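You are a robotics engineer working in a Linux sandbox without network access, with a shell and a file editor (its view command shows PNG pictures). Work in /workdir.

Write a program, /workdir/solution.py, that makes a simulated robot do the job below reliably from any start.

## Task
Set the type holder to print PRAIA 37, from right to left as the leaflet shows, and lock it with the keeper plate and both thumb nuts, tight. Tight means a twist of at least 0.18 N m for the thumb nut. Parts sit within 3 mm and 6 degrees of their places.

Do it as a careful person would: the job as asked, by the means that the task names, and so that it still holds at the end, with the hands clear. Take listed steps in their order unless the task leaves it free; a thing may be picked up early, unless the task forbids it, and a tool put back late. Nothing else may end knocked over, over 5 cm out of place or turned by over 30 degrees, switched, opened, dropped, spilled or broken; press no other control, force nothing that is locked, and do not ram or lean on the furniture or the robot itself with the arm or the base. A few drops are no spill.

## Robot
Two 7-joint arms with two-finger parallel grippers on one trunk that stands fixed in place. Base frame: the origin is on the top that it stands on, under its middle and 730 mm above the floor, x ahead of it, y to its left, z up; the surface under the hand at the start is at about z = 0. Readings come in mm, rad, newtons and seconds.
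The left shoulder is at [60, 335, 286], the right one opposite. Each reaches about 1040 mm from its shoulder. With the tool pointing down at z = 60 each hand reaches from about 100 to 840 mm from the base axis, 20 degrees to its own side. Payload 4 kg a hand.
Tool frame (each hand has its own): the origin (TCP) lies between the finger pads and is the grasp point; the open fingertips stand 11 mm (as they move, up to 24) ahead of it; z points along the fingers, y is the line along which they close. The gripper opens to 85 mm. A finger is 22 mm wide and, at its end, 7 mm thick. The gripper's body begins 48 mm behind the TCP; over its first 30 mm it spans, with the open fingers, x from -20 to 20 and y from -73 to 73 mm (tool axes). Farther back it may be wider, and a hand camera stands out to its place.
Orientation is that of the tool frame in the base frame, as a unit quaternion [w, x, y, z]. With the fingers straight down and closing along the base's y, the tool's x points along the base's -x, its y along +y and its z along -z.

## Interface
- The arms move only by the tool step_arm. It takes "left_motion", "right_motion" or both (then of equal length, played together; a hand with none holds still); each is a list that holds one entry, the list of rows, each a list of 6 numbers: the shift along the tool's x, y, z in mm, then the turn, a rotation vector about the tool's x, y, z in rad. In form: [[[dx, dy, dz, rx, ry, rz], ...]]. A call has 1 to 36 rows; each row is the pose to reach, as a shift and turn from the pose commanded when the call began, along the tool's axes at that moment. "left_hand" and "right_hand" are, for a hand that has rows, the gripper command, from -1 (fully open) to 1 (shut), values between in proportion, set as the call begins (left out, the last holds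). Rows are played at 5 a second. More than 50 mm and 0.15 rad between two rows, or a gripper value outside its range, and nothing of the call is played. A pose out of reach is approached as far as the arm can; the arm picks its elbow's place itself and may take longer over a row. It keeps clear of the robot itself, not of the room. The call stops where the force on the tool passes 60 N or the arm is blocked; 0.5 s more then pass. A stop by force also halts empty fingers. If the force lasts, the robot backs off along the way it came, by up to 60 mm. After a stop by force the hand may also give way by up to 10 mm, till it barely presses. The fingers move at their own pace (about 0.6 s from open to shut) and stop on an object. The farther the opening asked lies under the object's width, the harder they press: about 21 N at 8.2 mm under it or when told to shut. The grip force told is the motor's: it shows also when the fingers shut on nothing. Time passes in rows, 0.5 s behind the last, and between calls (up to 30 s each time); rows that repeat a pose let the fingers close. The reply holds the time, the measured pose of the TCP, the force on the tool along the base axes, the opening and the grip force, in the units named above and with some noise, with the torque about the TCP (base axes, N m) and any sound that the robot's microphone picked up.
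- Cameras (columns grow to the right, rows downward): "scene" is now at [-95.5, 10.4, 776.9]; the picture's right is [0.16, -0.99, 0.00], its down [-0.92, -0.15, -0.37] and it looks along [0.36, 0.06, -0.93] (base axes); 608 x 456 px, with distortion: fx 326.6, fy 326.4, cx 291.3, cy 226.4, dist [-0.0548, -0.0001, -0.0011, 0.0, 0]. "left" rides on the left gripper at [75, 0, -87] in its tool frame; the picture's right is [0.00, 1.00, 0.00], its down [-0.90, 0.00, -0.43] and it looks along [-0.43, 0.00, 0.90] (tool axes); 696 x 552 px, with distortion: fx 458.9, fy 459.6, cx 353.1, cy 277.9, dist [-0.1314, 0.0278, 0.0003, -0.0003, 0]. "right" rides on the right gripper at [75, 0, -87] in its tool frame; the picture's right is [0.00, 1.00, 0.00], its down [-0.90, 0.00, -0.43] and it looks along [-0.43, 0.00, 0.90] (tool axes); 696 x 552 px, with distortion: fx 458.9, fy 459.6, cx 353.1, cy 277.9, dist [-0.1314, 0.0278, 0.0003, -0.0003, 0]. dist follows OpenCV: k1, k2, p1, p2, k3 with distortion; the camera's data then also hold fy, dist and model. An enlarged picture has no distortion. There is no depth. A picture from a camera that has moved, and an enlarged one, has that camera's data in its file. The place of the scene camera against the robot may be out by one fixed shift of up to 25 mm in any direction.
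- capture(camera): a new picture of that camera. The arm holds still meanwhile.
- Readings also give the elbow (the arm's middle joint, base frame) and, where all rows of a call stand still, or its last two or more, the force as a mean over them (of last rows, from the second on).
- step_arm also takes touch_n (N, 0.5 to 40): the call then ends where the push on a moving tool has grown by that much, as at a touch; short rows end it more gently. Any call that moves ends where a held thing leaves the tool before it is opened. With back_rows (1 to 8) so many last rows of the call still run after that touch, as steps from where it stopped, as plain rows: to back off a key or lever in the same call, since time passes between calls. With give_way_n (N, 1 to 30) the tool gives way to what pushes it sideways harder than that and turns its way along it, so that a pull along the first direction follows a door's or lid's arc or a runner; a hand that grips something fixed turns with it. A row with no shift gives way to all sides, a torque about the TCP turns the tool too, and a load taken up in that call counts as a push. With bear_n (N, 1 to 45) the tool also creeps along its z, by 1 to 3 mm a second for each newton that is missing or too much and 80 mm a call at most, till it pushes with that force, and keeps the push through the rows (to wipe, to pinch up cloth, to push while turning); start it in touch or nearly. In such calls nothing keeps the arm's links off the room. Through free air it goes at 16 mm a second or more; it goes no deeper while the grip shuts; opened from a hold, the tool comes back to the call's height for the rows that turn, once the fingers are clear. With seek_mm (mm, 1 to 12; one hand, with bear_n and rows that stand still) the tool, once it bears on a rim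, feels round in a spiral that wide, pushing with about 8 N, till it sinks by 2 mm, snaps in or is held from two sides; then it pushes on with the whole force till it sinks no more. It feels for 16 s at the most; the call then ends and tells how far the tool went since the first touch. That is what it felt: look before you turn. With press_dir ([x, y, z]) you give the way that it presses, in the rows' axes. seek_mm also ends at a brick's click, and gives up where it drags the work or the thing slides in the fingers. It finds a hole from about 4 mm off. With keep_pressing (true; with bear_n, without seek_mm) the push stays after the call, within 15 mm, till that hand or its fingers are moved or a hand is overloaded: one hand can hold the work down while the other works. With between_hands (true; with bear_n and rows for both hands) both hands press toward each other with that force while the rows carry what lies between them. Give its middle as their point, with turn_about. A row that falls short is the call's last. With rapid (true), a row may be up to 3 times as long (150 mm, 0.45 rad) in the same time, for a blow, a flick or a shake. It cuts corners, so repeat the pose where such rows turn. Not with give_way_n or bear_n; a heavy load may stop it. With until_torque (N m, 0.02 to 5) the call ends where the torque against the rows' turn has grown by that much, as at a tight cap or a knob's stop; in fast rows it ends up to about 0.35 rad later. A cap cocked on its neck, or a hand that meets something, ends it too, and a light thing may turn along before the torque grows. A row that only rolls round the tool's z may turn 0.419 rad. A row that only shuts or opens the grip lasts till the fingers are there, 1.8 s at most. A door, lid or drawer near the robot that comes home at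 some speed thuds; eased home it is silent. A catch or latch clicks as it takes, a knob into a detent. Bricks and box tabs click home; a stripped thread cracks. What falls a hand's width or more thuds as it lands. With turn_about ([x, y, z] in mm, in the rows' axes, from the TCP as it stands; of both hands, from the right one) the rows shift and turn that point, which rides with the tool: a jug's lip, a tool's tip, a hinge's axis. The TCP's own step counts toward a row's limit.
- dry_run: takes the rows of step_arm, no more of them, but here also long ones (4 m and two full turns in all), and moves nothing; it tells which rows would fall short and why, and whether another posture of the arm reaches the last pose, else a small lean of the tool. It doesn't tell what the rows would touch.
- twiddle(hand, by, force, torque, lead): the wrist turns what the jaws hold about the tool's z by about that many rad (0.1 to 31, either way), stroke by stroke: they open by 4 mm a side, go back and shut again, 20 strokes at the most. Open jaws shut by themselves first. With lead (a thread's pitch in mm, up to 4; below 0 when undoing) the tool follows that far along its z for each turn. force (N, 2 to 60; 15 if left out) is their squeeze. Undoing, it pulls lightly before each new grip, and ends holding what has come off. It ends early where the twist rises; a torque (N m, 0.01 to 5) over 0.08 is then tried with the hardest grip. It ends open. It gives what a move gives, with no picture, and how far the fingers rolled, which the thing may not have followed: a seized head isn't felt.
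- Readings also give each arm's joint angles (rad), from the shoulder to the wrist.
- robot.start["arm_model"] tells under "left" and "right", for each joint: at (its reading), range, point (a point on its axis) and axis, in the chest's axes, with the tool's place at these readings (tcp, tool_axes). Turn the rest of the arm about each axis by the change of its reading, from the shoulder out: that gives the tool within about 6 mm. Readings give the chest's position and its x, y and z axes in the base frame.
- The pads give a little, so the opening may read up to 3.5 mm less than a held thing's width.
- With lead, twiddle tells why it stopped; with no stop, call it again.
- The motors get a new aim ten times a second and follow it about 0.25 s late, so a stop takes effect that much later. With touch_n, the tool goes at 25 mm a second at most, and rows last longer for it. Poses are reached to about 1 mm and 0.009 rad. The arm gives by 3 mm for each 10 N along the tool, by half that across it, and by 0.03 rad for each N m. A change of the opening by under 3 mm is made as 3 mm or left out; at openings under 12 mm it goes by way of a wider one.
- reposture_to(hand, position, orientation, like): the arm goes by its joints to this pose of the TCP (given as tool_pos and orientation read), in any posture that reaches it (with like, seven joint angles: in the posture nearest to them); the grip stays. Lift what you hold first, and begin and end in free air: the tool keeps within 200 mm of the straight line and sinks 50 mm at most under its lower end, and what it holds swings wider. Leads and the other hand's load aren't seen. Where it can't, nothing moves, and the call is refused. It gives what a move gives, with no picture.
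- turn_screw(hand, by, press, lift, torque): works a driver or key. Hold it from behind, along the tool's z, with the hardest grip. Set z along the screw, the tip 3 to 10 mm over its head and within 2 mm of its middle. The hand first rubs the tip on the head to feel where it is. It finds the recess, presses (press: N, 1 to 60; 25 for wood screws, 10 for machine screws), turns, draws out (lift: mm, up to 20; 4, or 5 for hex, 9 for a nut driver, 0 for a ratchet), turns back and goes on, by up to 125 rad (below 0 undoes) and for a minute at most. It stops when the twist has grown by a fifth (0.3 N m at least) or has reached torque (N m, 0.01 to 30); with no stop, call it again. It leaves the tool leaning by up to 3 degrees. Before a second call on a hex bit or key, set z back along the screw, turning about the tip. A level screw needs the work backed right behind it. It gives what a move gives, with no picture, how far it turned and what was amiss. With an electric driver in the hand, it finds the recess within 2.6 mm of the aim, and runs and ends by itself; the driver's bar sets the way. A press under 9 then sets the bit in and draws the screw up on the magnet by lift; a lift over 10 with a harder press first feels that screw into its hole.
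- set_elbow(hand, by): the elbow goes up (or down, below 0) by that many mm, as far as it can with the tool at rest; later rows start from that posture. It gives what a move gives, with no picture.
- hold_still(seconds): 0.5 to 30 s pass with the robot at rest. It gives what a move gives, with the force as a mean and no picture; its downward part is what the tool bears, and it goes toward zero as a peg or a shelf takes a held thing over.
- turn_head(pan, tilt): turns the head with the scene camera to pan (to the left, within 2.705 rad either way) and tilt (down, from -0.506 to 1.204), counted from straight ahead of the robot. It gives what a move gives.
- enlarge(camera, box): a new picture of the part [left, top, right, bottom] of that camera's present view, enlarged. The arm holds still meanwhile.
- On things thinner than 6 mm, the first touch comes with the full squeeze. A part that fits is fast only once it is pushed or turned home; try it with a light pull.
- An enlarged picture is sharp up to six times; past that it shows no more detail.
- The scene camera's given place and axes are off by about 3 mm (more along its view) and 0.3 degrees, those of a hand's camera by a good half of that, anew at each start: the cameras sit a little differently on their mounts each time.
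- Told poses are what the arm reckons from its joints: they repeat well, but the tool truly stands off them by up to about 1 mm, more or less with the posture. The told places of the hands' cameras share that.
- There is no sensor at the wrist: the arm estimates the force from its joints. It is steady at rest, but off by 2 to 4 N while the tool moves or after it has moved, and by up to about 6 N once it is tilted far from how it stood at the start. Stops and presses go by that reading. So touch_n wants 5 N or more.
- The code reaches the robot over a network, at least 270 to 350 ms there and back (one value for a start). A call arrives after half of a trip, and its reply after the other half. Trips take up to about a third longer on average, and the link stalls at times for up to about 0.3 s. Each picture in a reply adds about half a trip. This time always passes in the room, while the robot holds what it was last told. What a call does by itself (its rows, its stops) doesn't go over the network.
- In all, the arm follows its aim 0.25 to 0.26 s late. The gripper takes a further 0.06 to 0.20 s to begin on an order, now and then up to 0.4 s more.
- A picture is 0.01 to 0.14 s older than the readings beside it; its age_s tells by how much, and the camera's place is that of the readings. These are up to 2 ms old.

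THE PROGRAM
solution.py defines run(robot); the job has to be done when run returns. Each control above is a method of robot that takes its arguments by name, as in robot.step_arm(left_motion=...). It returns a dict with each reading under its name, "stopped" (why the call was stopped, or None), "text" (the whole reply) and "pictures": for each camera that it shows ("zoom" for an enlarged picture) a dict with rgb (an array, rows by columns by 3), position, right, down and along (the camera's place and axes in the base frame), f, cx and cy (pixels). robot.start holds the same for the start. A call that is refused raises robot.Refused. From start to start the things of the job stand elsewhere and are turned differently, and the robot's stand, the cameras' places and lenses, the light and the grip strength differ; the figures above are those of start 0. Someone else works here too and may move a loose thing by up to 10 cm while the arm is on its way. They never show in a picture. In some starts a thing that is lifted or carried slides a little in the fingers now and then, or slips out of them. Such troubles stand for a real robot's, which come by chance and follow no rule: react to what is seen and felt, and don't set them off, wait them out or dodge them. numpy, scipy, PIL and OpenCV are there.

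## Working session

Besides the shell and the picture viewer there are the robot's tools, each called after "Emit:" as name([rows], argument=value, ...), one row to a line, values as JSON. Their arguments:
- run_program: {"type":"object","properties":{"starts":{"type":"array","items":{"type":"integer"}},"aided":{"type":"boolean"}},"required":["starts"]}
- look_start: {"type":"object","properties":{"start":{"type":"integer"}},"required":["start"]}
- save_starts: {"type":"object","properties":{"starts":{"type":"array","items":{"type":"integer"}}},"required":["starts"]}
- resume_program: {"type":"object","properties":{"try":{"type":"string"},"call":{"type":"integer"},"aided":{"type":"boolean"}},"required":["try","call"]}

Start 0 reads:
clock: 0.0
left_tool_pos: [437.7, 142.0, 329.0]
left_orientation: [0.001, 0.0, 1.0, -0.001]
left_wrist_force: [0.0, 0.0, 0.0]
left_moment: [0.0, 0.0, 0.0]
left_opening: 85.3
left_gripper_force: 0.1
left_joint angles: [0.073, 0.314, -0.538, 1.457, 0.161, 1.412, 2.527]
left_elbow: [187.0, 327.1, 687.0]
right_tool_pos: [455.6, -295.6, 266.1]
right_orientation: [0.001, 0.0, 1.0, -0.001]
right_wrist_force: [0.0, 0.0, 0.0]
right_moment: [0.0, 0.0, 0.0]
right_opening: 85.3
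right_gripper_force: 0.1
right_joint angles: [-0.773, 0.723, -1.52, 1.672, 0.728, 1.461, 2.313]
right_elbow: [247.0, -529.0, 606.0]
chest position: [-0.0, -0.1, 285.5]
chest axes: [[1.0, -0.0004, 0.0], [0.0004, 1.0, 0.0], [0.0, 0.0, 1.0]]
head pan, tilt: [0.159, 1.196]
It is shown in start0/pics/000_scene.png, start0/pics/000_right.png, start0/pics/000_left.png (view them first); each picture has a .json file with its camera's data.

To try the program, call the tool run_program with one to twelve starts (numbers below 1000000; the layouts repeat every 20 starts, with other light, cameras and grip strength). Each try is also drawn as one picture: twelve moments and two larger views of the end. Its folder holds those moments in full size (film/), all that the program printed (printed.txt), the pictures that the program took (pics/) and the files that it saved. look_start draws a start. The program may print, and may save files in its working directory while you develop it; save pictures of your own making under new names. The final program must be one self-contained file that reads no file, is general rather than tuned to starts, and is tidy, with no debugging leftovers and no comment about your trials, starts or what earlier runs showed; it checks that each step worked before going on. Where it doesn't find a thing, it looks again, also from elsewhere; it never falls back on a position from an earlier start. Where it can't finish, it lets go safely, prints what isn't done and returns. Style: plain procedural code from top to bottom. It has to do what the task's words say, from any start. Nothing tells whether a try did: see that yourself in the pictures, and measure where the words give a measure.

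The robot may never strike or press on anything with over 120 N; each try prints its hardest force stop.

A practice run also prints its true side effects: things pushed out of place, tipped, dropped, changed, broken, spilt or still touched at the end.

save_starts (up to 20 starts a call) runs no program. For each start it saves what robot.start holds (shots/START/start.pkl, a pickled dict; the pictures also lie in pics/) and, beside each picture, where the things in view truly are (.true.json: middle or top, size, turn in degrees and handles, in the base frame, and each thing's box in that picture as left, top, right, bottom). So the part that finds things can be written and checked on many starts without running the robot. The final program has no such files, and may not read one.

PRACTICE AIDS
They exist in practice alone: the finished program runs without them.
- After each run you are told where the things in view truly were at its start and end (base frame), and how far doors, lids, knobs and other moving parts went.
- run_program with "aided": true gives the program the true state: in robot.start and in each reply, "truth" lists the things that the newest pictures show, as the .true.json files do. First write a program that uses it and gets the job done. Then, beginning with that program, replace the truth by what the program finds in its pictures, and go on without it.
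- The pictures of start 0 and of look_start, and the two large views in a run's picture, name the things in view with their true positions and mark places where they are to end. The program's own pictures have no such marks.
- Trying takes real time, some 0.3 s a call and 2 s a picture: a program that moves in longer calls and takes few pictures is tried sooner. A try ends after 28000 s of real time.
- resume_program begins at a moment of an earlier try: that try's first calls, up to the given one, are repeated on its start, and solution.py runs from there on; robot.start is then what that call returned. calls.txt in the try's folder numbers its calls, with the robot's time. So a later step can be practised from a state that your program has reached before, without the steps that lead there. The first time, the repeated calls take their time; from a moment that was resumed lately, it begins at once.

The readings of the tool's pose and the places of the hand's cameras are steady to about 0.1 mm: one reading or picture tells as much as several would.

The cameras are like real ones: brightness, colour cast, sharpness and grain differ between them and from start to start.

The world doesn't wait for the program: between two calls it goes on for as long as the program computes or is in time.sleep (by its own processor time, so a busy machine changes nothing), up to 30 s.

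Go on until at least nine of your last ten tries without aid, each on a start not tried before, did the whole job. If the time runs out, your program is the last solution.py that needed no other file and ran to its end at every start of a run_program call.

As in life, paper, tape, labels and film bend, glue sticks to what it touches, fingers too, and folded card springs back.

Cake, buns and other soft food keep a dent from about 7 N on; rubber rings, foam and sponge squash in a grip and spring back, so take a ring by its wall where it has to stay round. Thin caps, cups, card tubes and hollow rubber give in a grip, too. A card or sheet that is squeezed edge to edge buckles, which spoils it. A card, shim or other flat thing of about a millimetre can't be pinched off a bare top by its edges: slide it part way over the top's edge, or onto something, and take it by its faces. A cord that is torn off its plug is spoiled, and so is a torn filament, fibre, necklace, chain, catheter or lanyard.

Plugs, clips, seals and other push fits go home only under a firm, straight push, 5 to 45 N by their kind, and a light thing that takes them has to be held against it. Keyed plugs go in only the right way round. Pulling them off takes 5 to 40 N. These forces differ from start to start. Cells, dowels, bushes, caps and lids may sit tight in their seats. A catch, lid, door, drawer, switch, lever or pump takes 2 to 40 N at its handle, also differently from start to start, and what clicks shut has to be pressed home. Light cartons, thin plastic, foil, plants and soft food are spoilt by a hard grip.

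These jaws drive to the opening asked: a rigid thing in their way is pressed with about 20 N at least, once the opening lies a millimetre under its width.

```bash
cd /workdir; ls -laR . | head -50; cat start0/pics/*.json; nproc; free -g; python3 -V
```

```text
.:
total 16
drwxr-xr-x  4 agent agent 4096 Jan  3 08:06 .
drwxr-xr-x 22 root  root  4096 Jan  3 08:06 ..
drwxr-xr-x  2 agent agent 4096 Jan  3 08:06 pics
drwxr-xr-x  3 agent agent 4096 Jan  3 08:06 start0

./pics:
total 8
drwxr-xr-x 2 agent agent 4096 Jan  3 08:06 .
drwxr-xr-x 4 agent agent 4096 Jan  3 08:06 ..

./start0:
total 12
drwxr-xr-x 3 agent agent 4096 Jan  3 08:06 .
drwxr-xr-x 4 agent agent 4096 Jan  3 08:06 ..
drwxr-xr-x 2 agent agent 4096 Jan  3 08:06 pics

./start0/pics:
total 1312
drwxr-xr-x 2 agent agent   4096 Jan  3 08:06 .
drwxr-xr-x 3 agent agent   4096 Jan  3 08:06 ..
-rw-r--r-- 1 agent agent    272 Jan  1  1970 000_left.json
-rw-r--r-- 1 agent agent 407390 Jan  1  1970 000_left.png
-rw-r--r-- 1 agent agent    273 Jan  1  1970 000_right.json
-rw-r--r-- 1 agent agent 492304 Jan  1  1970 000_right.png
-rw-r--r-- 1 agent agent    270 Jan  1  1970 000_scene.json
-rw-r--r-- 1 agent agent 415437 Jan  1  1970 000_scene.png
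{"position": [362.8, 142.6, 414.7], "right": [0.0003, 1.0, -0.0017], "down": [0.9026, 0.0004, 0.4306], "along": [0.4306, -0.0017, -0.9026], "f": 458.9, "cx": 353.1, "cy": 277.9, "fy": 459.6, "dist": [-0.1314, 0.0278, 0.0003, -0.0003, 0], "model": "radial", "age_s": 0.025}{"position": [380.0, -295.7, 352.9], "right": [0.0006, 1.0, -0.0021], "down": [0.9026, 0.0004, 0.4305], "along": [0.4305, -0.0021, -0.9026], "f": 458.9, "cx": 353.1, "cy": 277.9, "fy": 459.6, "dist": [-0.1314, 0.0278, 0.0003, -0.0003, 0], "model": "radial", "age_s": 0.033}{"position": [-95.5, 10.4, 776.9], "right": [0.1582, -0.9874, 0.0], "down": [-0.919, -0.1472, -0.3658], "along": [0.3612, 0.0579, -0.9307], "f": 326.6, "cx": 291.3, "cy": 226.4, "fy": 326.4, "dist": [-0.0548, -0.0001, -0.0011, 0.0, 0], "model": "radial", "age_s": 0.036}2
               total        used        free      shared  buff/cache   available
Mem:               3           0           3           0           0           3
Swap:              0           0           0
Python 3.13.15
```

View /workdir/start0/pics/000_scene.png

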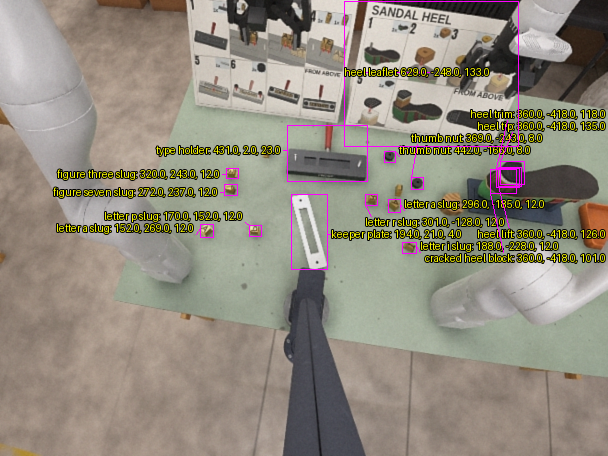

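View /workdir/start0/pics/000_right.png

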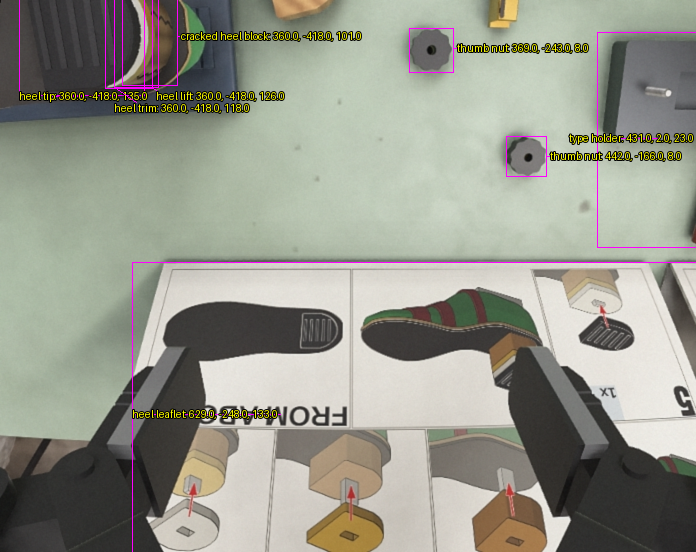

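View /workdir/start0/pics/000_left.png

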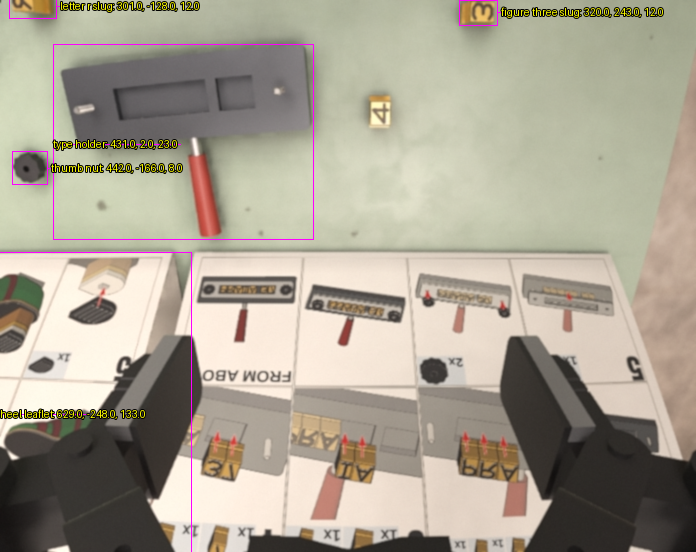

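Emit:
save_starts(starts=[0,1,2,3,4,5,6,7,8,9,10,11,12,13,14,15,16,17,18,19])

```text
shots/0: start.pkl, pics/000_scene.true.json, pics/000_right.true.json, pics/000_left.true.json
shots/1: start.pkl, pics/000_scene.true.json, pics/000_right.true.json, pics/000_left.true.json
shots/2: start.pkl, pics/000_scene.true.json, pics/000_right.true.json, pics/000_left.true.json
shots/3: start.pkl, pics/000_scene.true.json, pics/000_right.true.json, pics/000_left.true.json
shots/4: start.pkl, pics/000_scene.true.json, pics/000_right.true.json, pics/000_left.true.json
shots/5: start.pkl, pics/000_scene.true.json, pics/000_right.true.json, pics/000_left.true.json
shots/6: start.pkl, pics/000_scene.true.json, pics/000_right.true.json, pics/000_left.true.json
shots/7: start.pkl, pics/000_scene.true.json, pics/000_right.true.json, pics/000_left.true.json
shots/8: start.pkl, pics/000_scene.true.json, pics/000_right.true.json, pics/000_left.true.json
shots/9: start.pkl, pics/000_scene.true.json, pics/000_right.true.json, pics/000_left.true.json
shots/10: start.pkl, pics/000_scene.true.json, pics/000_right.true.json, pics/000_left.true.json
shots/11: start.pkl, pics/000_scene.true.json, pics/000_right.true.json, pics/000_left.true.json
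shots/12: start.pkl, pics/000_scene.true.json, pics/000_right.true.json, pics/000_left.true.json
shots/13: start.pkl, pics/000_scene.true.json, pics/000_right.true.json, pics/000_left.true.json
shots/14: start.pkl, pics/000_scene.true.json, pics/000_right.true.json, pics/000_left.true.json
shots/15: start.pkl, pics/000_scene.true.json, pics/000_right.true.json, pics/000_left.true.json
shots/16: start.pkl, pics/000_scene.true.json, pics/000_right.true.json, pics/000_left.true.json
shots/17: start.pkl, pics/000_scene.true.json, pics/000_right.true.json, pics/000_left.true.json
shots/18: start.pkl, pics/000_scene.true.json, pics/000_right.true.json, pics/000_left.true.json
shots/19: start.pkl, pics/000_scene.true.json, pics/000_right.true.json, pics/000_left.true.json
```

Emit:
look_start(start=1)

```text
clock: 0.0
left_tool_pos: [428.1, 167.7, 279.9]
left_orientation: [0.0, 0.0, 1.0, 0.0]
left_wrist_force: [0.0, 0.0, 0.0]
left_moment: [0.0, 0.0, 0.0]
left_opening: 85.2
left_gripper_force: 0.1
left_joint angles: [-0.187, 0.361, -0.826, 1.634, 0.274, 1.269, 2.452]
left_elbow: [199.9, 363.8, 681.0]
right_tool_pos: [504.4, -284.7, 245.2]
right_orientation: [0.0, 0.0, 1.0, 0.0]
right_wrist_force: [0.0, 0.0, 0.0]
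right_moment: [0.0, 0.0, 0.0]
right_opening: 85.2
right_gripper_force: 0.1
right_joint angles: [-0.522, 0.576, -1.005, 1.564, 0.501, 1.281, 2.587]
right_elbow: [250.9, -448.9, 642.0]
chest position: [0.1, 0.1, 285.9]
chest axes: [[1.0, 0.0, 0.0], [0.0, 1.0, 0.0], [0.0, 0.0, 1.0]]
head pan, tilt: [-0.009, 1.051]
pictures: runs/002_start1/pics/000_scene.png, runs/002_start1/pics/000_right.png, runs/002_start1/pics/000_left.png
```

```bash
cd /workdir; ls -R shots/0; for f in shots/0/pics/*.true.json; do echo $f; python3 -c "
import json,sys
d=json.load(open('$f'))
for x in (d if isinstance(d,list) else d.items()): print(x)"; done; python3 -c "
import pickle
d=pickle.load(open('shots/0/start.pkl','rb'))
for k,v in d.items():
    if k!='pictures': print(k,v)
    else:
        for c,p in v.items(): print(c,{a:(b if a!='rgb' else b.shape) for a,b in p.items()})
"; pip list 2>/dev/null
```

```text
shots/0:
pics
start.pkl

shots/0/pics:
000_left.json
000_left.png
000_left.true.json
000_right.json
000_right.png
000_right.true.json
000_scene.json
000_scene.png
000_scene.true.json
shots/0/pics/000_left.true.json
('time_s', 0.0)
('things', [{'name': 'type holder', 'centre': [431.0, 2.0, 23.0], 'size': [210.0, 159.0, 46.0], 'yaw': -87.0, 'tilt': 0, 'foot_top_z': [0.0, 46.0], 'box': [53, 44, 313, 239]}, {'name': 'letter p slug', 'centre': [170.0, 152.0, 12.0], 'size': [15.0, 26.0, 24.0], 'yaw': -177.0, 'tilt': 0, 'foot_top_z': [0.0, 25.0]}, {'name': 'letter r slug', 'centre': [301.0, -128.0, 12.0], 'size': [16.0, 26.0, 24.0], 'yaw': 174.0, 'tilt': 0, 'foot_top_z': [0.0, 25.0], 'box': [9, -6, 56, 18]}, {'name': 'letter a slug', 'centre': [296.0, -185.0, 12.0], 'size': [18.0, 26.0, 24.0], 'yaw': 140.0, 'tilt': 0, 'foot_top_z': [0.0, 25.0]}, {'name': 'letter i slug', 'centre': [188.0,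 -228.0, 12.0], 'size': [12.0, 26.0, 24.0], 'yaw': 156.0, 'tilt': 0, 'foot_top_z': [0.0, 25.0]}, {'name': 'letter a slug', 'centre': [152.0, 269.0, 12.0], 'size': [18.0, 26.0, 24.0], 'yaw': -125.0, 'tilt': 0, 'foot_top_z': [0.0, 25.0]}, {'name': 'figure three slug', 'centre': [320.0, 243.0, 12.0], 'size': [16.0, 26.0, 24.0], 'yaw': 1.0, 'tilt': 0, 'foot_top_z': [0.0, 25.0], 'box': [459, 0, 497, 25]}, {'name': 'figure seven slug', 'centre': [272.0, 237.0, 12.0], 'size': [14.0, 26.0, 24.0], 'yaw': 172.0, 'tilt': 0, 'foot_top_z': [0.0, 25.0]}, {'name': 'keeper plate', 'centre': [194.0, 21.0, 4.0], 'size': [198.0, 42.0, 8.0], 'yaw': -158.0, 'tilt': 0, 'foot_top_z': [0.0, 8.0]}, {'name': 'thumb nut', 'centre': [442.0, -166.0, 8.0], 'size': [28.0, 27.0, 16.0], 'yaw': 79.0, 'tilt': 0, 'foot_top_z': [0.0, 16.0], 'box': [12, 151, 47, 184]}, {'name': 'thumb nut', 'centre': [369.0, -243.0, 8.0], 'size': [28.0, 27.0, 16.0], 'yaw': -50.0, 'tilt': 0, 'foot_top_z': [0.0, 16.0]}, {'name': 'heel tip', 'centre': [360.0, -418.0, 135.0], 'size': [48.0, 52.0, 9.0], 'yaw': -90.0, 'tilt': 0, 'foot_top_z': [130.0, 140.0]}, {'name': 'heel lift', 'centre': [360.0, -418.0, 126.0], 'size': [48.0, 52.0, 8.0], 'yaw': -90.0, 'tilt': 0, 'foot_top_z': [122.0, 130.0]}, {'name': 'heel trim', 'centre': [360.0, -418.0, 118.0], 'size': [48.0, 52.0, 8.0], 'yaw': -90.0, 'tilt': 0, 'foot_top_z': [114.0, 122.0]}, {'name': 'cracked heel block', 'centre': [360.0, -418.0, 101.0], 'size': [48.0, 52.0, 26.0], 'yaw': -90.0, 'tilt': 0, 'foot_top_z': [88.0, 114.0]}, {'name': 'heel leaflet', 'centre': [629.0, -248.0, 133.0], 'size': [420.0, 193.0, 265.0], 'yaw': -90.0, 'tilt': 0, 'foot_top_z': [0.0, 265.0], 'box': [-14, 252, 191, 572]}])
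shots/0/pics/000_right.true.json
('time_s', 0.0)
('things', [{'name': 'type holder', 'centre': [431.0, 2.0, 23.0], 'size': [210.0, 159.0, 46.0], 'yaw': -87.0, 'tilt': 0, 'foot_top_z': [0.0, 46.0], 'box': [597, 32, 720, 247]}, {'name': 'letter p slug', 'centre': [170.0, 152.0, 12.0], 'size': [15.0, 26.0, 24.0], 'yaw': -177.0, 'tilt': 0, 'foot_top_z': [0.0, 25.0]}, {'name': 'letter r slug', 'centre': [301.0, -128.0, 12.0], 'size': [16.0, 26.0, 24.0], 'yaw': 174.0, 'tilt': 0, 'foot_top_z': [0.0, 25.0]}, {'name': 'letter a slug', 'centre': [296.0, -185.0, 12.0], 'size': [18.0, 26.0, 24.0], 'yaw': 140.0, 'tilt': 0, 'foot_top_z': [0.0, 25.0]}, {'name': 'letter i slug', 'centre': [188.0, -228.0, 12.0], 'size': [12.0, 26.0, 24.0], 'yaw': 156.0, 'tilt': 0, 'foot_top_z': [0.0, 25.0]}, {'name': 'letter a slug', 'centre': [152.0, 269.0, 12.0], 'size': [18.0, 26.0, 24.0], 'yaw': -125.0, 'tilt': 0, 'foot_top_z': [0.0, 25.0]}, {'name': 'figure three slug', 'centre': [320.0, 243.0, 12.0], 'size': [16.0, 26.0, 24.0], 'yaw': 1.0, 'tilt': 0, 'foot_top_z': [0.0, 25.0]}, {'name': 'figure seven slug', 'centre': [272.0, 237.0, 12.0], 'size': [14.0, 26.0, 24.0], 'yaw': 172.0, 'tilt': 0, 'foot_top_z': [0.0, 25.0]}, {'name': 'keeper plate', 'centre': [194.0, 21.0, 4.0], 'size': [198.0, 42.0, 8.0], 'yaw': -158.0, 'tilt': 0, 'foot_top_z': [0.0, 8.0]}, {'name': 'thumb nut', 'centre': [442.0, -166.0, 8.0], 'size': [28.0, 27.0, 16.0], 'yaw': 79.0, 'tilt': 0, 'foot_top_z': [0.0, 16.0], 'box': [506, 136, 546, 176]}, {'name': 'thumb nut', 'centre': [369.0, -243.0, 8.0], 'size': [28.0, 27.0, 16.0], 'yaw': -50.0, 'tilt': 0, 'foot_top_z': [0.0, 16.0], 'box': [409, 28, 453, 72]}, {'name': 'heel tip', 'centre': [360.0, -418.0, 135.0], 'size': [48.0, 52.0, 9.0], 'yaw': -90.0, 'tilt': 0, 'foot_top_z': [130.0, 140.0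], 'box': [19, -13, 144, 95]}, {'name': 'heel lift', 'centre': [360.0, -418.0, 126.0], 'size': [48.0, 52.0, 8.0], 'yaw': -90.0, 'tilt': 0, 'foot_top_z': [122.0, 130.0], 'box': [105, -14, 152, 88]}, {'name': 'heel trim', 'centre': [360.0, -418.0, 118.0], 'size': [48.0, 52.0, 8.0], 'yaw': -90.0, 'tilt': 0, 'foot_top_z': [114.0, 122.0], 'box': [114, -14, 158, 87]}, {'name': 'cracked heel block', 'centre': [360.0, -418.0, 101.0], 'size': [48.0, 52.0, 26.0], 'yaw': -90.0, 'tilt': 0, 'foot_top_z': [88.0, 114.0], 'box': [122, -15, 177, 85]}, {'name': 'heel leaflet', 'centre': [629.0, -248.0, 133.0], 'size': [420.0, 193.0, 265.0], 'yaw': -90.0, 'tilt': 0, 'foot_top_z': [0.0, 265.0], 'box': [132, 262, 720, 569]}])
shots/0/pics/000_scene.true.json
('time_s', 0.0)
('things', [{'name': 'type holder', 'centre': [431.0, 2.0, 23.0], 'size': [210.0, 159.0, 46.0], 'yaw': -87.0, 'tilt': 0, 'foot_top_z': [0.0, 46.0], 'box': [287, 125, 367, 181]}, {'name': 'letter p slug', 'centre': [170.0, 152.0, 12.0], 'size': [15.0, 26.0, 24.0], 'yaw': -177.0, 'tilt': 0, 'foot_top_z': [0.0, 25.0], 'box': [249, 225, 261, 236]}, {'name': 'letter r slug', 'centre': [301.0, -128.0, 12.0], 'size': [16.0, 26.0, 24.0], 'yaw': 174.0, 'tilt': 0, 'foot_top_z': [0.0, 25.0], 'box': [365, 194, 377, 205]}, {'name': 'letter a slug', 'centre': [296.0, -185.0, 12.0], 'size': [18.0, 26.0, 24.0], 'yaw': 140.0, 'tilt': 0, 'foot_top_z': [0.0, 25.0], 'box': [388, 199, 400, 212]}, {'name': 'letter i slug', 'centre': [188.0, -228.0, 12.0], 'size': [12.0, 26.0, 24.0], 'yaw': 156.0, 'tilt': 0, 'foot_top_z': [0.0, 25.0], 'box': [402, 242, 416, 253]}, {'name': 'letter a slug', 'centre': [152.0, 269.0, 12.0], 'size': [18.0, 26.0, 24.0], 'yaw': -125.0, 'tilt': 0, 'foot_top_z': [0.0, 25.0], 'box': [200, 224, 213, 237]}, {'name': 'figure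 three slug', 'centre': [320.0, 243.0, 12.0], 'size': [16.0, 26.0, 24.0], 'yaw': 1.0, 'tilt': 0, 'foot_top_z': [0.0, 25.0], 'box': [226, 168, 238, 178]}, {'name': 'figure seven slug', 'centre': [272.0, 237.0, 12.0], 'size': [14.0, 26.0, 24.0], 'yaw': 172.0, 'tilt': 0, 'foot_top_z': [0.0, 25.0], 'box': [224, 184, 237, 195]}, {'name': 'keeper plate', 'centre': [194.0, 21.0, 4.0], 'size': [198.0, 42.0, 8.0], 'yaw': -158.0, 'tilt': 0, 'foot_top_z': [0.0, 8.0], 'box': [291, 194, 327, 269]}, {'name': 'thumb nut', 'centre': [442.0, -166.0, 8.0], 'size': [28.0, 27.0, 16.0], 'yaw': 79.0, 'tilt': 0, 'foot_top_z': [0.0, 16.0], 'box': [384, 151, 395, 162]}, {'name': 'thumb nut', 'centre': [369.0, -243.0, 8.0], 'size': [28.0, 27.0, 16.0], 'yaw': -50.0, 'tilt': 0, 'foot_top_z': [0.0, 16.0], 'box': [411, 177, 423, 189]}, {'name': 'heel tip', 'centre': [360.0, -418.0, 135.0], 'size': [48.0, 52.0, 9.0], 'yaw': -90.0, 'tilt': 0, 'foot_top_z': [130.0, 140.0], 'box': [500, 161, 524, 184]}, {'name': 'heel lift', 'centre': [360.0, -418.0, 126.0], 'size': [48.0, 52.0, 8.0], 'yaw': -90.0, 'tilt': 0, 'foot_top_z': [122.0, 130.0], 'box': [498, 167, 521, 186]}, {'name': 'heel trim', 'centre': [360.0, -418.0, 118.0], 'size': [48.0, 52.0, 8.0], 'yaw': -90.0, 'tilt': 0, 'foot_top_z': [114.0, 122.0], 'box': [496, 168, 519, 187]}, {'name': 'cracked heel block', 'centre': [360.0, -418.0, 101.0], 'size': [48.0, 52.0, 26.0], 'yaw': -90.0, 'tilt': 0, 'foot_top_z': [88.0, 114.0], 'box': [490, 169, 516, 193]}, {'name': 'heel leaflet', 'centre': [629.0, -248.0, 133.0], 'size': [420.0, 193.0, 265.0], 'yaw': -90.0, 'tilt': 0, 'foot_top_z': [0.0, 265.0], 'box': [344, 1, 518, 146]}])
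stopped None
text clock: 0.0
left_tool_pos: [437.7, 142.0, 329.0]
left_orientation: [0.001, 0.0, 1.0, -0.001]
left_wrist_force: [0.0, 0.0, 0.0]
left_moment: [0.0, 0.0, 0.0]
left_opening: 85.3
left_gripper_force: 0.1
left_joint angles: [0.073, 0.314, -0.538, 1.457, 0.161, 1.412, 2.527]
left_elbow: [187.0, 327.1, 687.0]
right_tool_pos: [455.6, -295.6, 266.1]
right_orientation: [0.001, 0.0, 1.0, -0.001]
right_wrist_force: [0.0, 0.0, 0.0]
right_moment: [0.0, 0.0, 0.0]
right_opening: 85.3
right_gripper_force: 0.1
right_joint angles: [-0.773, 0.723, -1.52, 1.672, 0.728, 1.461, 2.313]
right_elbow: [247.0, -529.0, 606.0]
chest position: [-0.0, -0.1, 285.5]
chest axes: [[1.0, -0.0004, 0.0], [0.0004, 1.0, 0.0], [0.0, 0.0, 1.0]]
head pan, tilt: [0.159, 1.196]
clock 0.0
left_tool_pos [437.7, 142.0, 329.0]
left_orientation [0.001, 0.0, 1.0, -0.001]
left_wrist_force [0.0, 0.0, 0.0]
left_moment [0.0, 0.0, 0.0]
left_opening 85.3
left_gripper_force 0.1
left_joint angles [0.073, 0.314, -0.538, 1.457, 0.161, 1.412, 2.527]
left_elbow [187.0, 327.1, 687.0]
right_tool_pos [455.6, -295.6, 266.1]
right_orientation [0.001, 0.0, 1.0, -0.001]
right_wrist_force [0.0, 0.0, 0.0]
right_moment [0.0, 0.0, 0.0]
right_opening 85.3
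right_gripper_force 0.1
right_joint angles [-0.773, 0.723, -1.52, 1.672, 0.728, 1.461, 2.313]
right_elbow [247.0, -529.0, 606.0]
chest position [-0.0, -0.1, 285.5]
chest axes [[1.0, -0.0004, 0.0], [0.0004, 1.0, 0.0], [0.0, 0.0, 1.0]]
head pan, tilt [0.159, 1.196]
scene {'position': array([-95.5,  10.4, 776.9]), 'right': array([ 0.1582, -0.9874,  0.    ]), 'down': array([-0.919 , -0.1472, -0.3658]), 'along': array([ 0.3612,  0.0579, -0.9307]), 'f': 326.6, 'cx': 291.3, 'cy': 226.4, 'fy': 326.4, 'dist': array([-0.0548, -0.0001, -0.0011,  0.    ,  0.    ]), 'model': 'radial', 'age_s': 0.036, 'rgb': (456, 608, 3)}
right {'position': array([ 380. , -295.7,  352.9]), 'right': array([ 6.0e-04,  1.0e+00, -2.1e-03]), 'down': array([9.026e-01, 4.000e-04, 4.305e-01]), 'along': array([ 0.4305, -0.0021, -0.9026]), 'f': 458.9, 'cx': 353.1, 'cy': 277.9, 'fy': 459.6, 'dist': array([-0.1314,  0.0278,  0.0003, -0.0003,  0.    ]), 'model': 'radial', 'age_s': 0.033, 'rgb': (552, 696, 3)}
left {'position': array([362.8, 142.6, 414.7]), 'right': array([ 3.0e-04,  1.0e+00, -1.7e-03]), 'down': array([9.026e-01, 4.000e-04, 4.306e-01]), 'along': array([ 0.4306, -0.0017, -0.9026]), 'f': 458.9, 'cx': 353.1, 'cy': 277.9, 'fy': 459.6, 'dist': array([-0.1314,  0.0278,  0.0003, -0.0003,  0.    ]), 'model': 'radial', 'age_s': 0.025, 'rgb': (552, 696, 3)}
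arm_model {'left': {'at': [0.07348, 0.31468, -0.53704, 1.45822, 0.16092, 1.41145, 2.52741], 'range': [[-3.05433, 3.05433], [-2.19911, 2.19911], [-3.05433, 3.05433], [0.03491, 2.53073], [-3.05433, 3.05433], [-2.04204, 2.04204], [-3.05433, 3.05433]], 'point': [[60.0, 330.0, -128.3], [60.4, 335.4, 0.0], [125.8, 336.9, 200.1], [187.2, 326.9, 401.1], [352.0, 203.1, 369.4], [437.4, 142.7, 352.7], [437.4, 142.4, 185.2]], 'axis': [[0.0, 0.0, -1.0], [0.0733, 0.9973, 0.0], [0.3087, -0.0227, 0.9509], [0.5482, 0.8213, -0.1583], [0.8071, -0.5691, -0.1574], [0.5762, 0.8173, -0.0002], [0.001, -0.0009, -1.0]], 'slides': [False, False, False, False, False, False, False], 'tcp': [437.6, 142.2, 43.2], 'tool_axes': [[-1.0, 0.0, -0.001], [0.0, 1.0, -0.0009], [0.001, -0.0009, -1.0]]}, 'right': {'at': [-0.77301, 0.72187, -1.52105, 1.67272, 0.72763, 1.46154, 2.31326], 'range': [[-3.05433, 3.05433], [-2.19911, 2.19911], [-3.05433, 3.05433], [0.03491, 2.53073], [-3.05433, 3.05433], [-2.04204, 2.04204], [-3.05433, 3.05433]], 'point': [[60.0, -330.0, -128.3], [56.2, -333.8, 0.0], [151.3, -435.5, 157.9], [247.6, -529.0, 320.1], [384.5, -372.8, 301.5], [455.6, -295.2, 290.0], [455.7, -295.2, 122.5]], 'axis': [[0.0, 0.0, 1.0], [0.6983, 0.7158, 0.0], [-0.473, 0.4614, -0.7506], [-0.5018, 0.5591, 0.66], [-0.6724, -0.7322, 0.1091], [-0.7367, 0.6763, -0.0016], [-0.0011, 0.0011, 1.0]], 'slides': [False, False, False, False, False, False, False], 'tcp': [455.9, -295.4, -19.5], 'tool_axes': [[-1.0, 0.0002, -0.0011], [0.0002, 1.0, -0.0011], [0.0011, -0.0011, -1.0]]}}
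```

View /workdir/runs/002_start1/pics/000_scene.png

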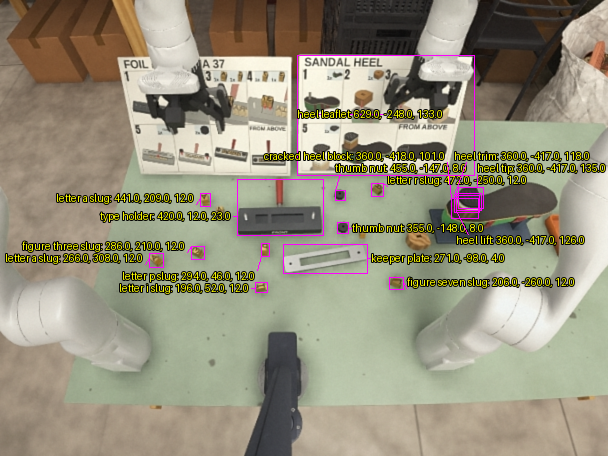

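```bash
cd /workdir; mkdir -p dev; cat > dev/tab.py <<'E'
import json,pickle,numpy as np,cv2
for s in range(20):
    T={}
    for c in ['scene','left','right']:
        for t in json.load(open(f'shots/{s}/pics/000_{c}.true.json'))['things']:
            T[(t['name'],tuple(t['centre']))]=t
    d=pickle.load(open(f'shots/{s}/start.pkl','rb'))
    print(s,d['left_tool_pos'],d['right_tool_pos'],d['head pan, tilt'],d['chest position'],d['pictures']['scene']['position'],d['pictures']['scene']['f'],d['pictures']['left']['f'],d['pictures']['left']['rgb'].shape,d['pictures']['scene']['rgb'].shape,d['pictures']['left']['model'],d['pictures']['scene']['model'])
    print('   ','; '.join(f"{t['name'].replace('letter ','').replace('figure ','').replace(' slug','')} {t['centre'][0]:.0f},{t['centre'][1]:.0f},{t['centre'][2]:.0f}/{t['yaw']:.0f}"+(f" TILT{t['tilt']}" if t['tilt'] else '') for t in T.values() if not t['name'].startswith('heel t') and t['name']!='heel lift'))
for k in range(5):
    ims=[pickle.load(open(f'shots/{s}/start.pkl','rb'))['pictures']['scene']['rgb'][:,:,::-1] for s in range(4*k,4*k+4)]
    ims=[cv2.resize(i,(912,684),interpolation=cv2.INTER_CUBIC) for i in ims]
    cv2.imwrite(f'dev/m{k}.png',np.vstack([np.hstack(ims[:2]),np.hstack(ims[2:])]))
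E
python3 dev/tab.py; python3 -c "
import cv2,scipy,numpy,PIL;print(cv2.__version__,scipy.__version__,numpy.__version__,PIL.__version__)"; python3 -c "import matplotlib"; python3 -c "import torch"; which gcc
```

```text
0 [437.7, 142.0, 329.0] [455.6, -295.6, 266.1] [0.159, 1.196] [-0.0, -0.1, 285.5] [-95.5  10.4 776.9] 326.6 458.9 (552, 696, 3) (456, 608, 3) radial radial
    type holder 431,2,23/-87; p 170,152,12/-177; r 301,-128,12/174; a 296,-185,12/140; i 188,-228,12/156; a 152,269,12/-125; three 320,243,12/1; seven 272,237,12/172; keeper plate 194,21,4/-158; thumb nut 442,-166,8/79; thumb nut 369,-243,8/-50; cracked heel block 360,-418,101/-90; heel leaflet 629,-248,133/-90
1 [428.1, 167.7, 279.9] [504.4, -284.7, 245.2] [-0.009, 1.051] [0.1, 0.1, 285.9] [-8.110e+01 -7.000e-01  7.875e+02] 348.0 458.9 (552, 696, 3) (456, 608, 3) radial radial
    type holder 420,12,23/-89; p 294,46,12/-93; r 472,-250,12/130; a 441,209,12/102; i 196,52,12/13; a 266,308,12/-41; three 286,210,12/154; seven 206,-260,12/154; keeper plate 271,-98,4/-80; thumb nut 455,-147,8/-13; thumb nut 355,-148,8/170; heel leaflet 629,-248,133/-90; cracked heel block 360,-418,101/-90
2 [452.3, 83.8, 263.3] [466.0, -423.8, 249.6] [0.058, 1.15] [-0.2, 0.1, 285.9] [-90.2   4.1 780.1] 347.5 458.9 (552, 696, 3) (456, 608, 3) radial radial
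    type holder 323,-2,23/5; p 299,171,12/94; r 321,-136,12/106; a 207,128,12/91; i 248,-220,12/165; a 262,135,12/85; three 359,244,12/73; seven 385,-167,12/149; keeper plate 126,-166,4/93; thumb nut 304,-190,8/-5; thumb nut 438,-288,8/-83; cracked heel block 310,-468,101/-90; foil die leaflet 554,170,133/-89
3 [543.2, 5.2, 305.3] [422.3, -342.1, 254.2] [0.047, 1.096] [-0.2, 0.0, 285.9] [-85.3   3.6 783.9] 294.9 458.9 (552, 696, 3) (456, 608, 3) radial radial
    type holder 422,17,23/-99; p 223,184,12/96; r 242,-315,12/58; a 127,101,12/36; i 278,-137,12/-162; a 195,-70,12/174; three 226,-147,12/-128; seven 255,-229,12/-169; keeper plate 275,-3,4/-90; thumb nut 391,-229,8/90; thumb nut 457,-232,8/-94; cracked heel block 360,-418,101/-90; lasted sandal 360,-508,74/-90
4 [438.9, 137.1, 341.2] [511.4, -331.6, 257.9] [0.03, 1.126] [0.1, -0.0, 285.7] [-88.    2.2 781.7] 322.1 458.9 (552, 696, 3) (456, 608, 3) radial radial
    type holder 341,41,23/-90; p 201,153,12/22; r 392,-119,12/154; a 139,103,12/-12; i 189,-155,12/75; a 186,282,12/148; three 274,181,12/164; seven 237,-189,12/137; keeper plate 217,21,4/-88; thumb nut 304,-102,8/143; thumb nut 359,-196,8/137; heel leaflet 579,-198,133/-90; cracked heel block 310,-368,101/-90
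5 [485.3, 245.0, 299.3] [431.8, -159.0, 293.8] [0.394, 1.182] [0.0, -0.0, 285.7] [-98.2  25.7 777.9] 324.2 458.9 (552, 696, 3) (456, 608, 3) radial radial
    type holder 421,97,23/-90; p 252,43,12/-90; r 331,-56,12/85; a 324,406,12/-77; i 453,-81,12/56; a 174,86,12/130; three 277,-6,12/17; seven 222,6,12/-90; keeper plate 200,235,4/72; thumb nut 386,-54,8/-176; thumb nut 313,-140,8/-121; foil die leaflet 621,302,133/-91; cracked heel block 360,-318,101/-90
6 [502.2, 404.6, 280.3] [452.9, -80.4, 347.0] [0.204, 1.124] [-0.1, -0.3, 285.8] [-89.2  14.7 781.9] 334.4 458.9 (552, 696, 3) (456, 608, 3) radial radial
    type holder 371,47,23/-90; p 161,233,12/-45; r 245,195,12/32; a 200,12,12/157; i 56,-68,12/-35; a 255,-16,12/122; three 179,318,12/102; seven 233,-186,12/-148; keeper plate 135,109,4/-165; thumb nut 349,-112,8/-167; thumb nut 405,-159,8/-29; foil die leaflet 574,273,133/-91; heel leaflet 579,-198,133/-90; four 350,215,12/-90; l 290,-145,12/-90
7 [376.5, -7.0, 277.5] [395.2, -491.2, 323.0] [0.038, 1.169] [0.1, -0.1, 285.8] [-92.2   2.6 778.7] 313.9 458.9 (552, 696, 3) (456, 608, 3) radial radial
    type holder 301,-48,23/-84; p 91,-70,12/142; r 278,-311,12/85; a 247,216,12/69; i 152,-229,12/13; a 373,127,12/-6; three 156,64,12/135; seven 110,55,12/177; keeper plate 161,-83,4/83; thumb nut 294,-209,8/-162; thumb nut 361,-266,8/-133; cracked heel block 260,-468,101/-90; lasted sandal 260,-558,74/-90
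8 [541.0, -53.6, 340.8] [483.6, -606.9, 267.8] [-0.112, 1.005] [0.1, -0.2, 285.8] [-77.8  -9.2 791. ] 293.3 458.9 (552, 696, 3) (456, 608, 3) radial radial
    type holder 343,-55,23/91; p 177,129,12/-149; r 451,-162,12/168; a 142,-126,12/-134; i 364,-321,12/-156; a 249,110,12/-49; three 132,-73,12/-34; seven 191,-315,12/174; keeper plate 209,-89,4/-88; thumb nut 339,-217,8/-68; thumb nut 417,-232,8/-9; lasted sandal 310,-558,74/-90; cracked heel block 310,-468,101/-90
9 [498.0, 359.4, 264.5] [446.6, -111.0, 308.1] [0.124, 1.201] [-0.0, 0.0, 285.9] [-95.5   8.1 776.7] 303.2 458.9 (552, 696, 3) (456, 608, 3) radial radial
    type holder 427,110,23/-93; p 466,268,12/71; r 284,-76,12/-108; a 177,233,12/-141; i 267,-18,12/-44; a 301,252,12/48; three 225,401,12/-128; seven 408,-84,12/-161; keeper plate 225,76,4/-15; thumb nut 410,-35,8/176; thumb nut 455,-135,8/116; foil die leaflet 629,295,133/-90; four 400,265,12/-90; heel leaflet 629,-148,133/-90
10 [418.3, 190.8, 307.3] [473.1, -267.9, 337.4] [0.209, 0.904] [-0.1, 0.0, 285.8] [-71.2  18.9 800. ] 286.5 458.9 (552, 696, 3) (456, 608, 3) radial radial
    type holder 429,60,23/-93; p 466,228,12/-36; r 425,-250,12/-77; a 313,140,12/21; i 271,-169,12/65; a 306,-28,12/-139; three 309,286,12/-78; seven 313,-79,12/-148; keeper plate 211,80,4/-113; thumb nut 391,-89,8/165; thumb nut 454,-131,8/-7; cracked heel block 360,-368,101/-90; four 400,215,12/-90
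11 [425.4, 174.3, 272.0] [499.5, -310.9, 307.9] [0.272, 1.11] [0.2, 0.1, 285.6] [-89.3  19.8 782.9] 312.9 458.9 (552, 696, 3) (456, 608, 3) radial radial
    type holder 371,11,23/-91; p 215,167,12/149; r 365,-271,12/36; a 210,-142,12/-58; i 132,41,12/-161; a 323,269,12/-56; three 88,136,12/-109; seven 139,-16,12/81; keeper plate 229,16,4/-94; thumb nut 356,-135,8/25; thumb nut 425,-138,8/-145; foil die leaflet 573,195,133/-90; heel leaflet 579,-248,133/-90; four 350,165,12/-90
12 [433.1, 154.9, 310.6] [402.4, -222.2, 277.5] [-0.304, 1.065] [-0.1, -0.1, 285.8] [-86.  -23.2 786.3] 341.6 458.9 (552, 696, 3) (456, 608, 3) radial radial
    type holder 412,13,23/-97; p 143,88,12/135; r 184,-92,12/-86; a 245,175,12/-15; i 277,-164,12/102; a 307,244,12/94; three 421,214,12/1; seven 488,-280,12/-65; keeper plate 260,-21,4/-103; thumb nut 435,-213,8/172; thumb nut 294,-255,8/-53; cracked heel block 360,-418,101/-90; l 340,-195,12/-90
13 [540.7, 54.3, 302.1] [440.3, -425.7, 274.8] [0.209, 0.951] [-0.1, 0.2, 285.8] [-74.8  18.2 795.7] 297.5 458.9 (552, 696, 3) (456, 608, 3) radial radial
    type holder 410,-30,23/-97; p 223,130,12/-147; r 323,-285,12/40; a 192,-26,12/39; i 228,-204,12/150; a 230,211,12/46; three 308,151,12/-29; seven 243,-276,12/168; keeper plate 263,-60,4/-91; thumb nut 413,-196,8/131; thumb nut 282,-202,8/160; cracked heel block 360,-468,101/-90; lasted sandal 360,-558,74/-90
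14 [424.8, 175.3, 349.5] [433.6, -153.8, 286.1] [0.218, 1.094] [0.1, 0.2, 285.7] [-86.8  16.3 784.1] 295.2 458.9 (552, 696, 3) (456, 608, 3) radial radial
    type holder 402,123,23/-82; p 224,155,12/10; r 240,-113,12/148; a 455,346,12/143; i 401,-183,12/-10; a 335,293,12/119; three 248,94,12/109; seven 202,-15,12/77; keeper plate 150,144,4/105; thumb nut 341,-37,8/178; thumb nut 430,-36,8/6; cracked heel block 360,-318,101/-90; heel leaflet 629,-148,133/-90
15 [540.2, 61.6, 319.7] [412.9, -353.4, 280.0] [-0.173, 1.145] [-0.1, -0.1, 285.7] [-90.8 -12.  780.4] 289.7 458.9 (552, 696, 3) (456, 608, 3) radial radial
    type holder 376,23,23/-92; p 99,16,12/107; r 112,-182,12/-81; a 113,69,12/151; i 197,-275,12/70; a 292,248,12/34; three 223,165,12/-61; seven 216,-147,12/53; keeper plate 212,24,4/-108; thumb nut 267,-135,8/-60; thumb nut 297,-241,8/141; cracked heel block 310,-418,101/-90; lasted sandal 310,-508,74/-90
16 [534.9, 96.3, 259.0] [443.8, -313.5, 244.1] [-0.218, 1.127] [-0.0, -0.0, 285.7] [-89.9 -15.5 781.5] 349.7 458.9 (552, 696, 3) (456, 608, 3) radial radial
    type holder 424,25,23/-86; p 218,207,12/-2; r 233,-246,12/110; a 383,216,12/-107; i 325,-158,12/126; a 306,-113,12/-11; three 268,234,12/125; seven 204,-35,12/48; keeper plate 265,20,4/-85; thumb nut 456,-129,8/22; thumb nut 453,-250,8/15; cracked heel block 360,-418,101/-90; foil die leaflet 635,196,133/-91
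17 [389.2, 244.6, 321.0] [452.6, -78.2, 297.6] [0.457, 1.201] [0.0, 0.1, 285.6] [-101.7   28.6  776.6] 290.9 458.9 (552, 696, 3) (456, 608, 3) radial radial
    type holder 425,122,23/-88; p 338,362,12/20; r 130,89,12/82; a 205,245,12/-146; i 448,-36,12/-130; a 278,243,12/158; three 189,129,12/-139; seven 198,85,12/-83; keeper plate 294,112,4/-87; thumb nut 363,-38,8/-150; thumb nut 436,-117,8/100; heel leaflet 629,-148,133/-90; l 340,-95,12/-90; four 400,265,12/-90
18 [481.4, 252.0, 252.4] [447.6, -106.9, 305.2] [0.155, 1.108] [-0.1, -0.0, 285.7] [-87.3  11.3 783.1] 347.2 458.9 (552, 696, 3) (456, 608, 3) radial radial
    type holder 426,68,23/-91; p 141,181,12/170; r 208,-68,12/34; a 206,152,12/29; i 306,-99,12/-142; a 205,35,12/38; three 198,314,12/-82; seven 412,-190,12/135; keeper plate 295,66,4/-86; thumb nut 467,-77,8/-23; thumb nut 463,-126,8/91; foil die leaflet 622,239,133/-89; four 400,215,12/-90; heel leaflet 629,-198,133/-90; l 340,-145,12/-90
19 [419.8, 187.6, 345.9] [501.0, -210.5, 281.6] [0.283, 1.168] [0.0, 0.2, 285.7] [-94.6  19.  778.8] 293.2 458.9 (552, 696, 3) (456, 608, 3) radial radial
    type holder 417,127,23/-85; p 384,380,12/-90; r 407,-75,12/122; a 195,67,12/-147; i 308,-168,12/-165; a 273,277,12/149; three 166,22,12/-64; seven 287,-98,12/-18; keeper plate 279,111,4/-97; thumb nut 399,-23,8/-4; thumb nut 388,-143,8/-30; heel leaflet 629,-148,133/-90; cracked heel block 360,-318,101/-90
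4.12.0 1.16.1 2.3.5 12.3.0Traceback (most recent call last):
  File "<string>", line 1, in <module>
    import matplotlib
ModuleNotFoundError: No module named 'matplotlib'
Traceback (most recent call last):
  File "<string>", line 1, in <module>
    import torch
ModuleNotFoundError: No module named 'torch'
which: no gcc in (/usr/local/sbin:/usr/local/bin:/usr/sbin:/usr/bin:/sbin:/bin)
```

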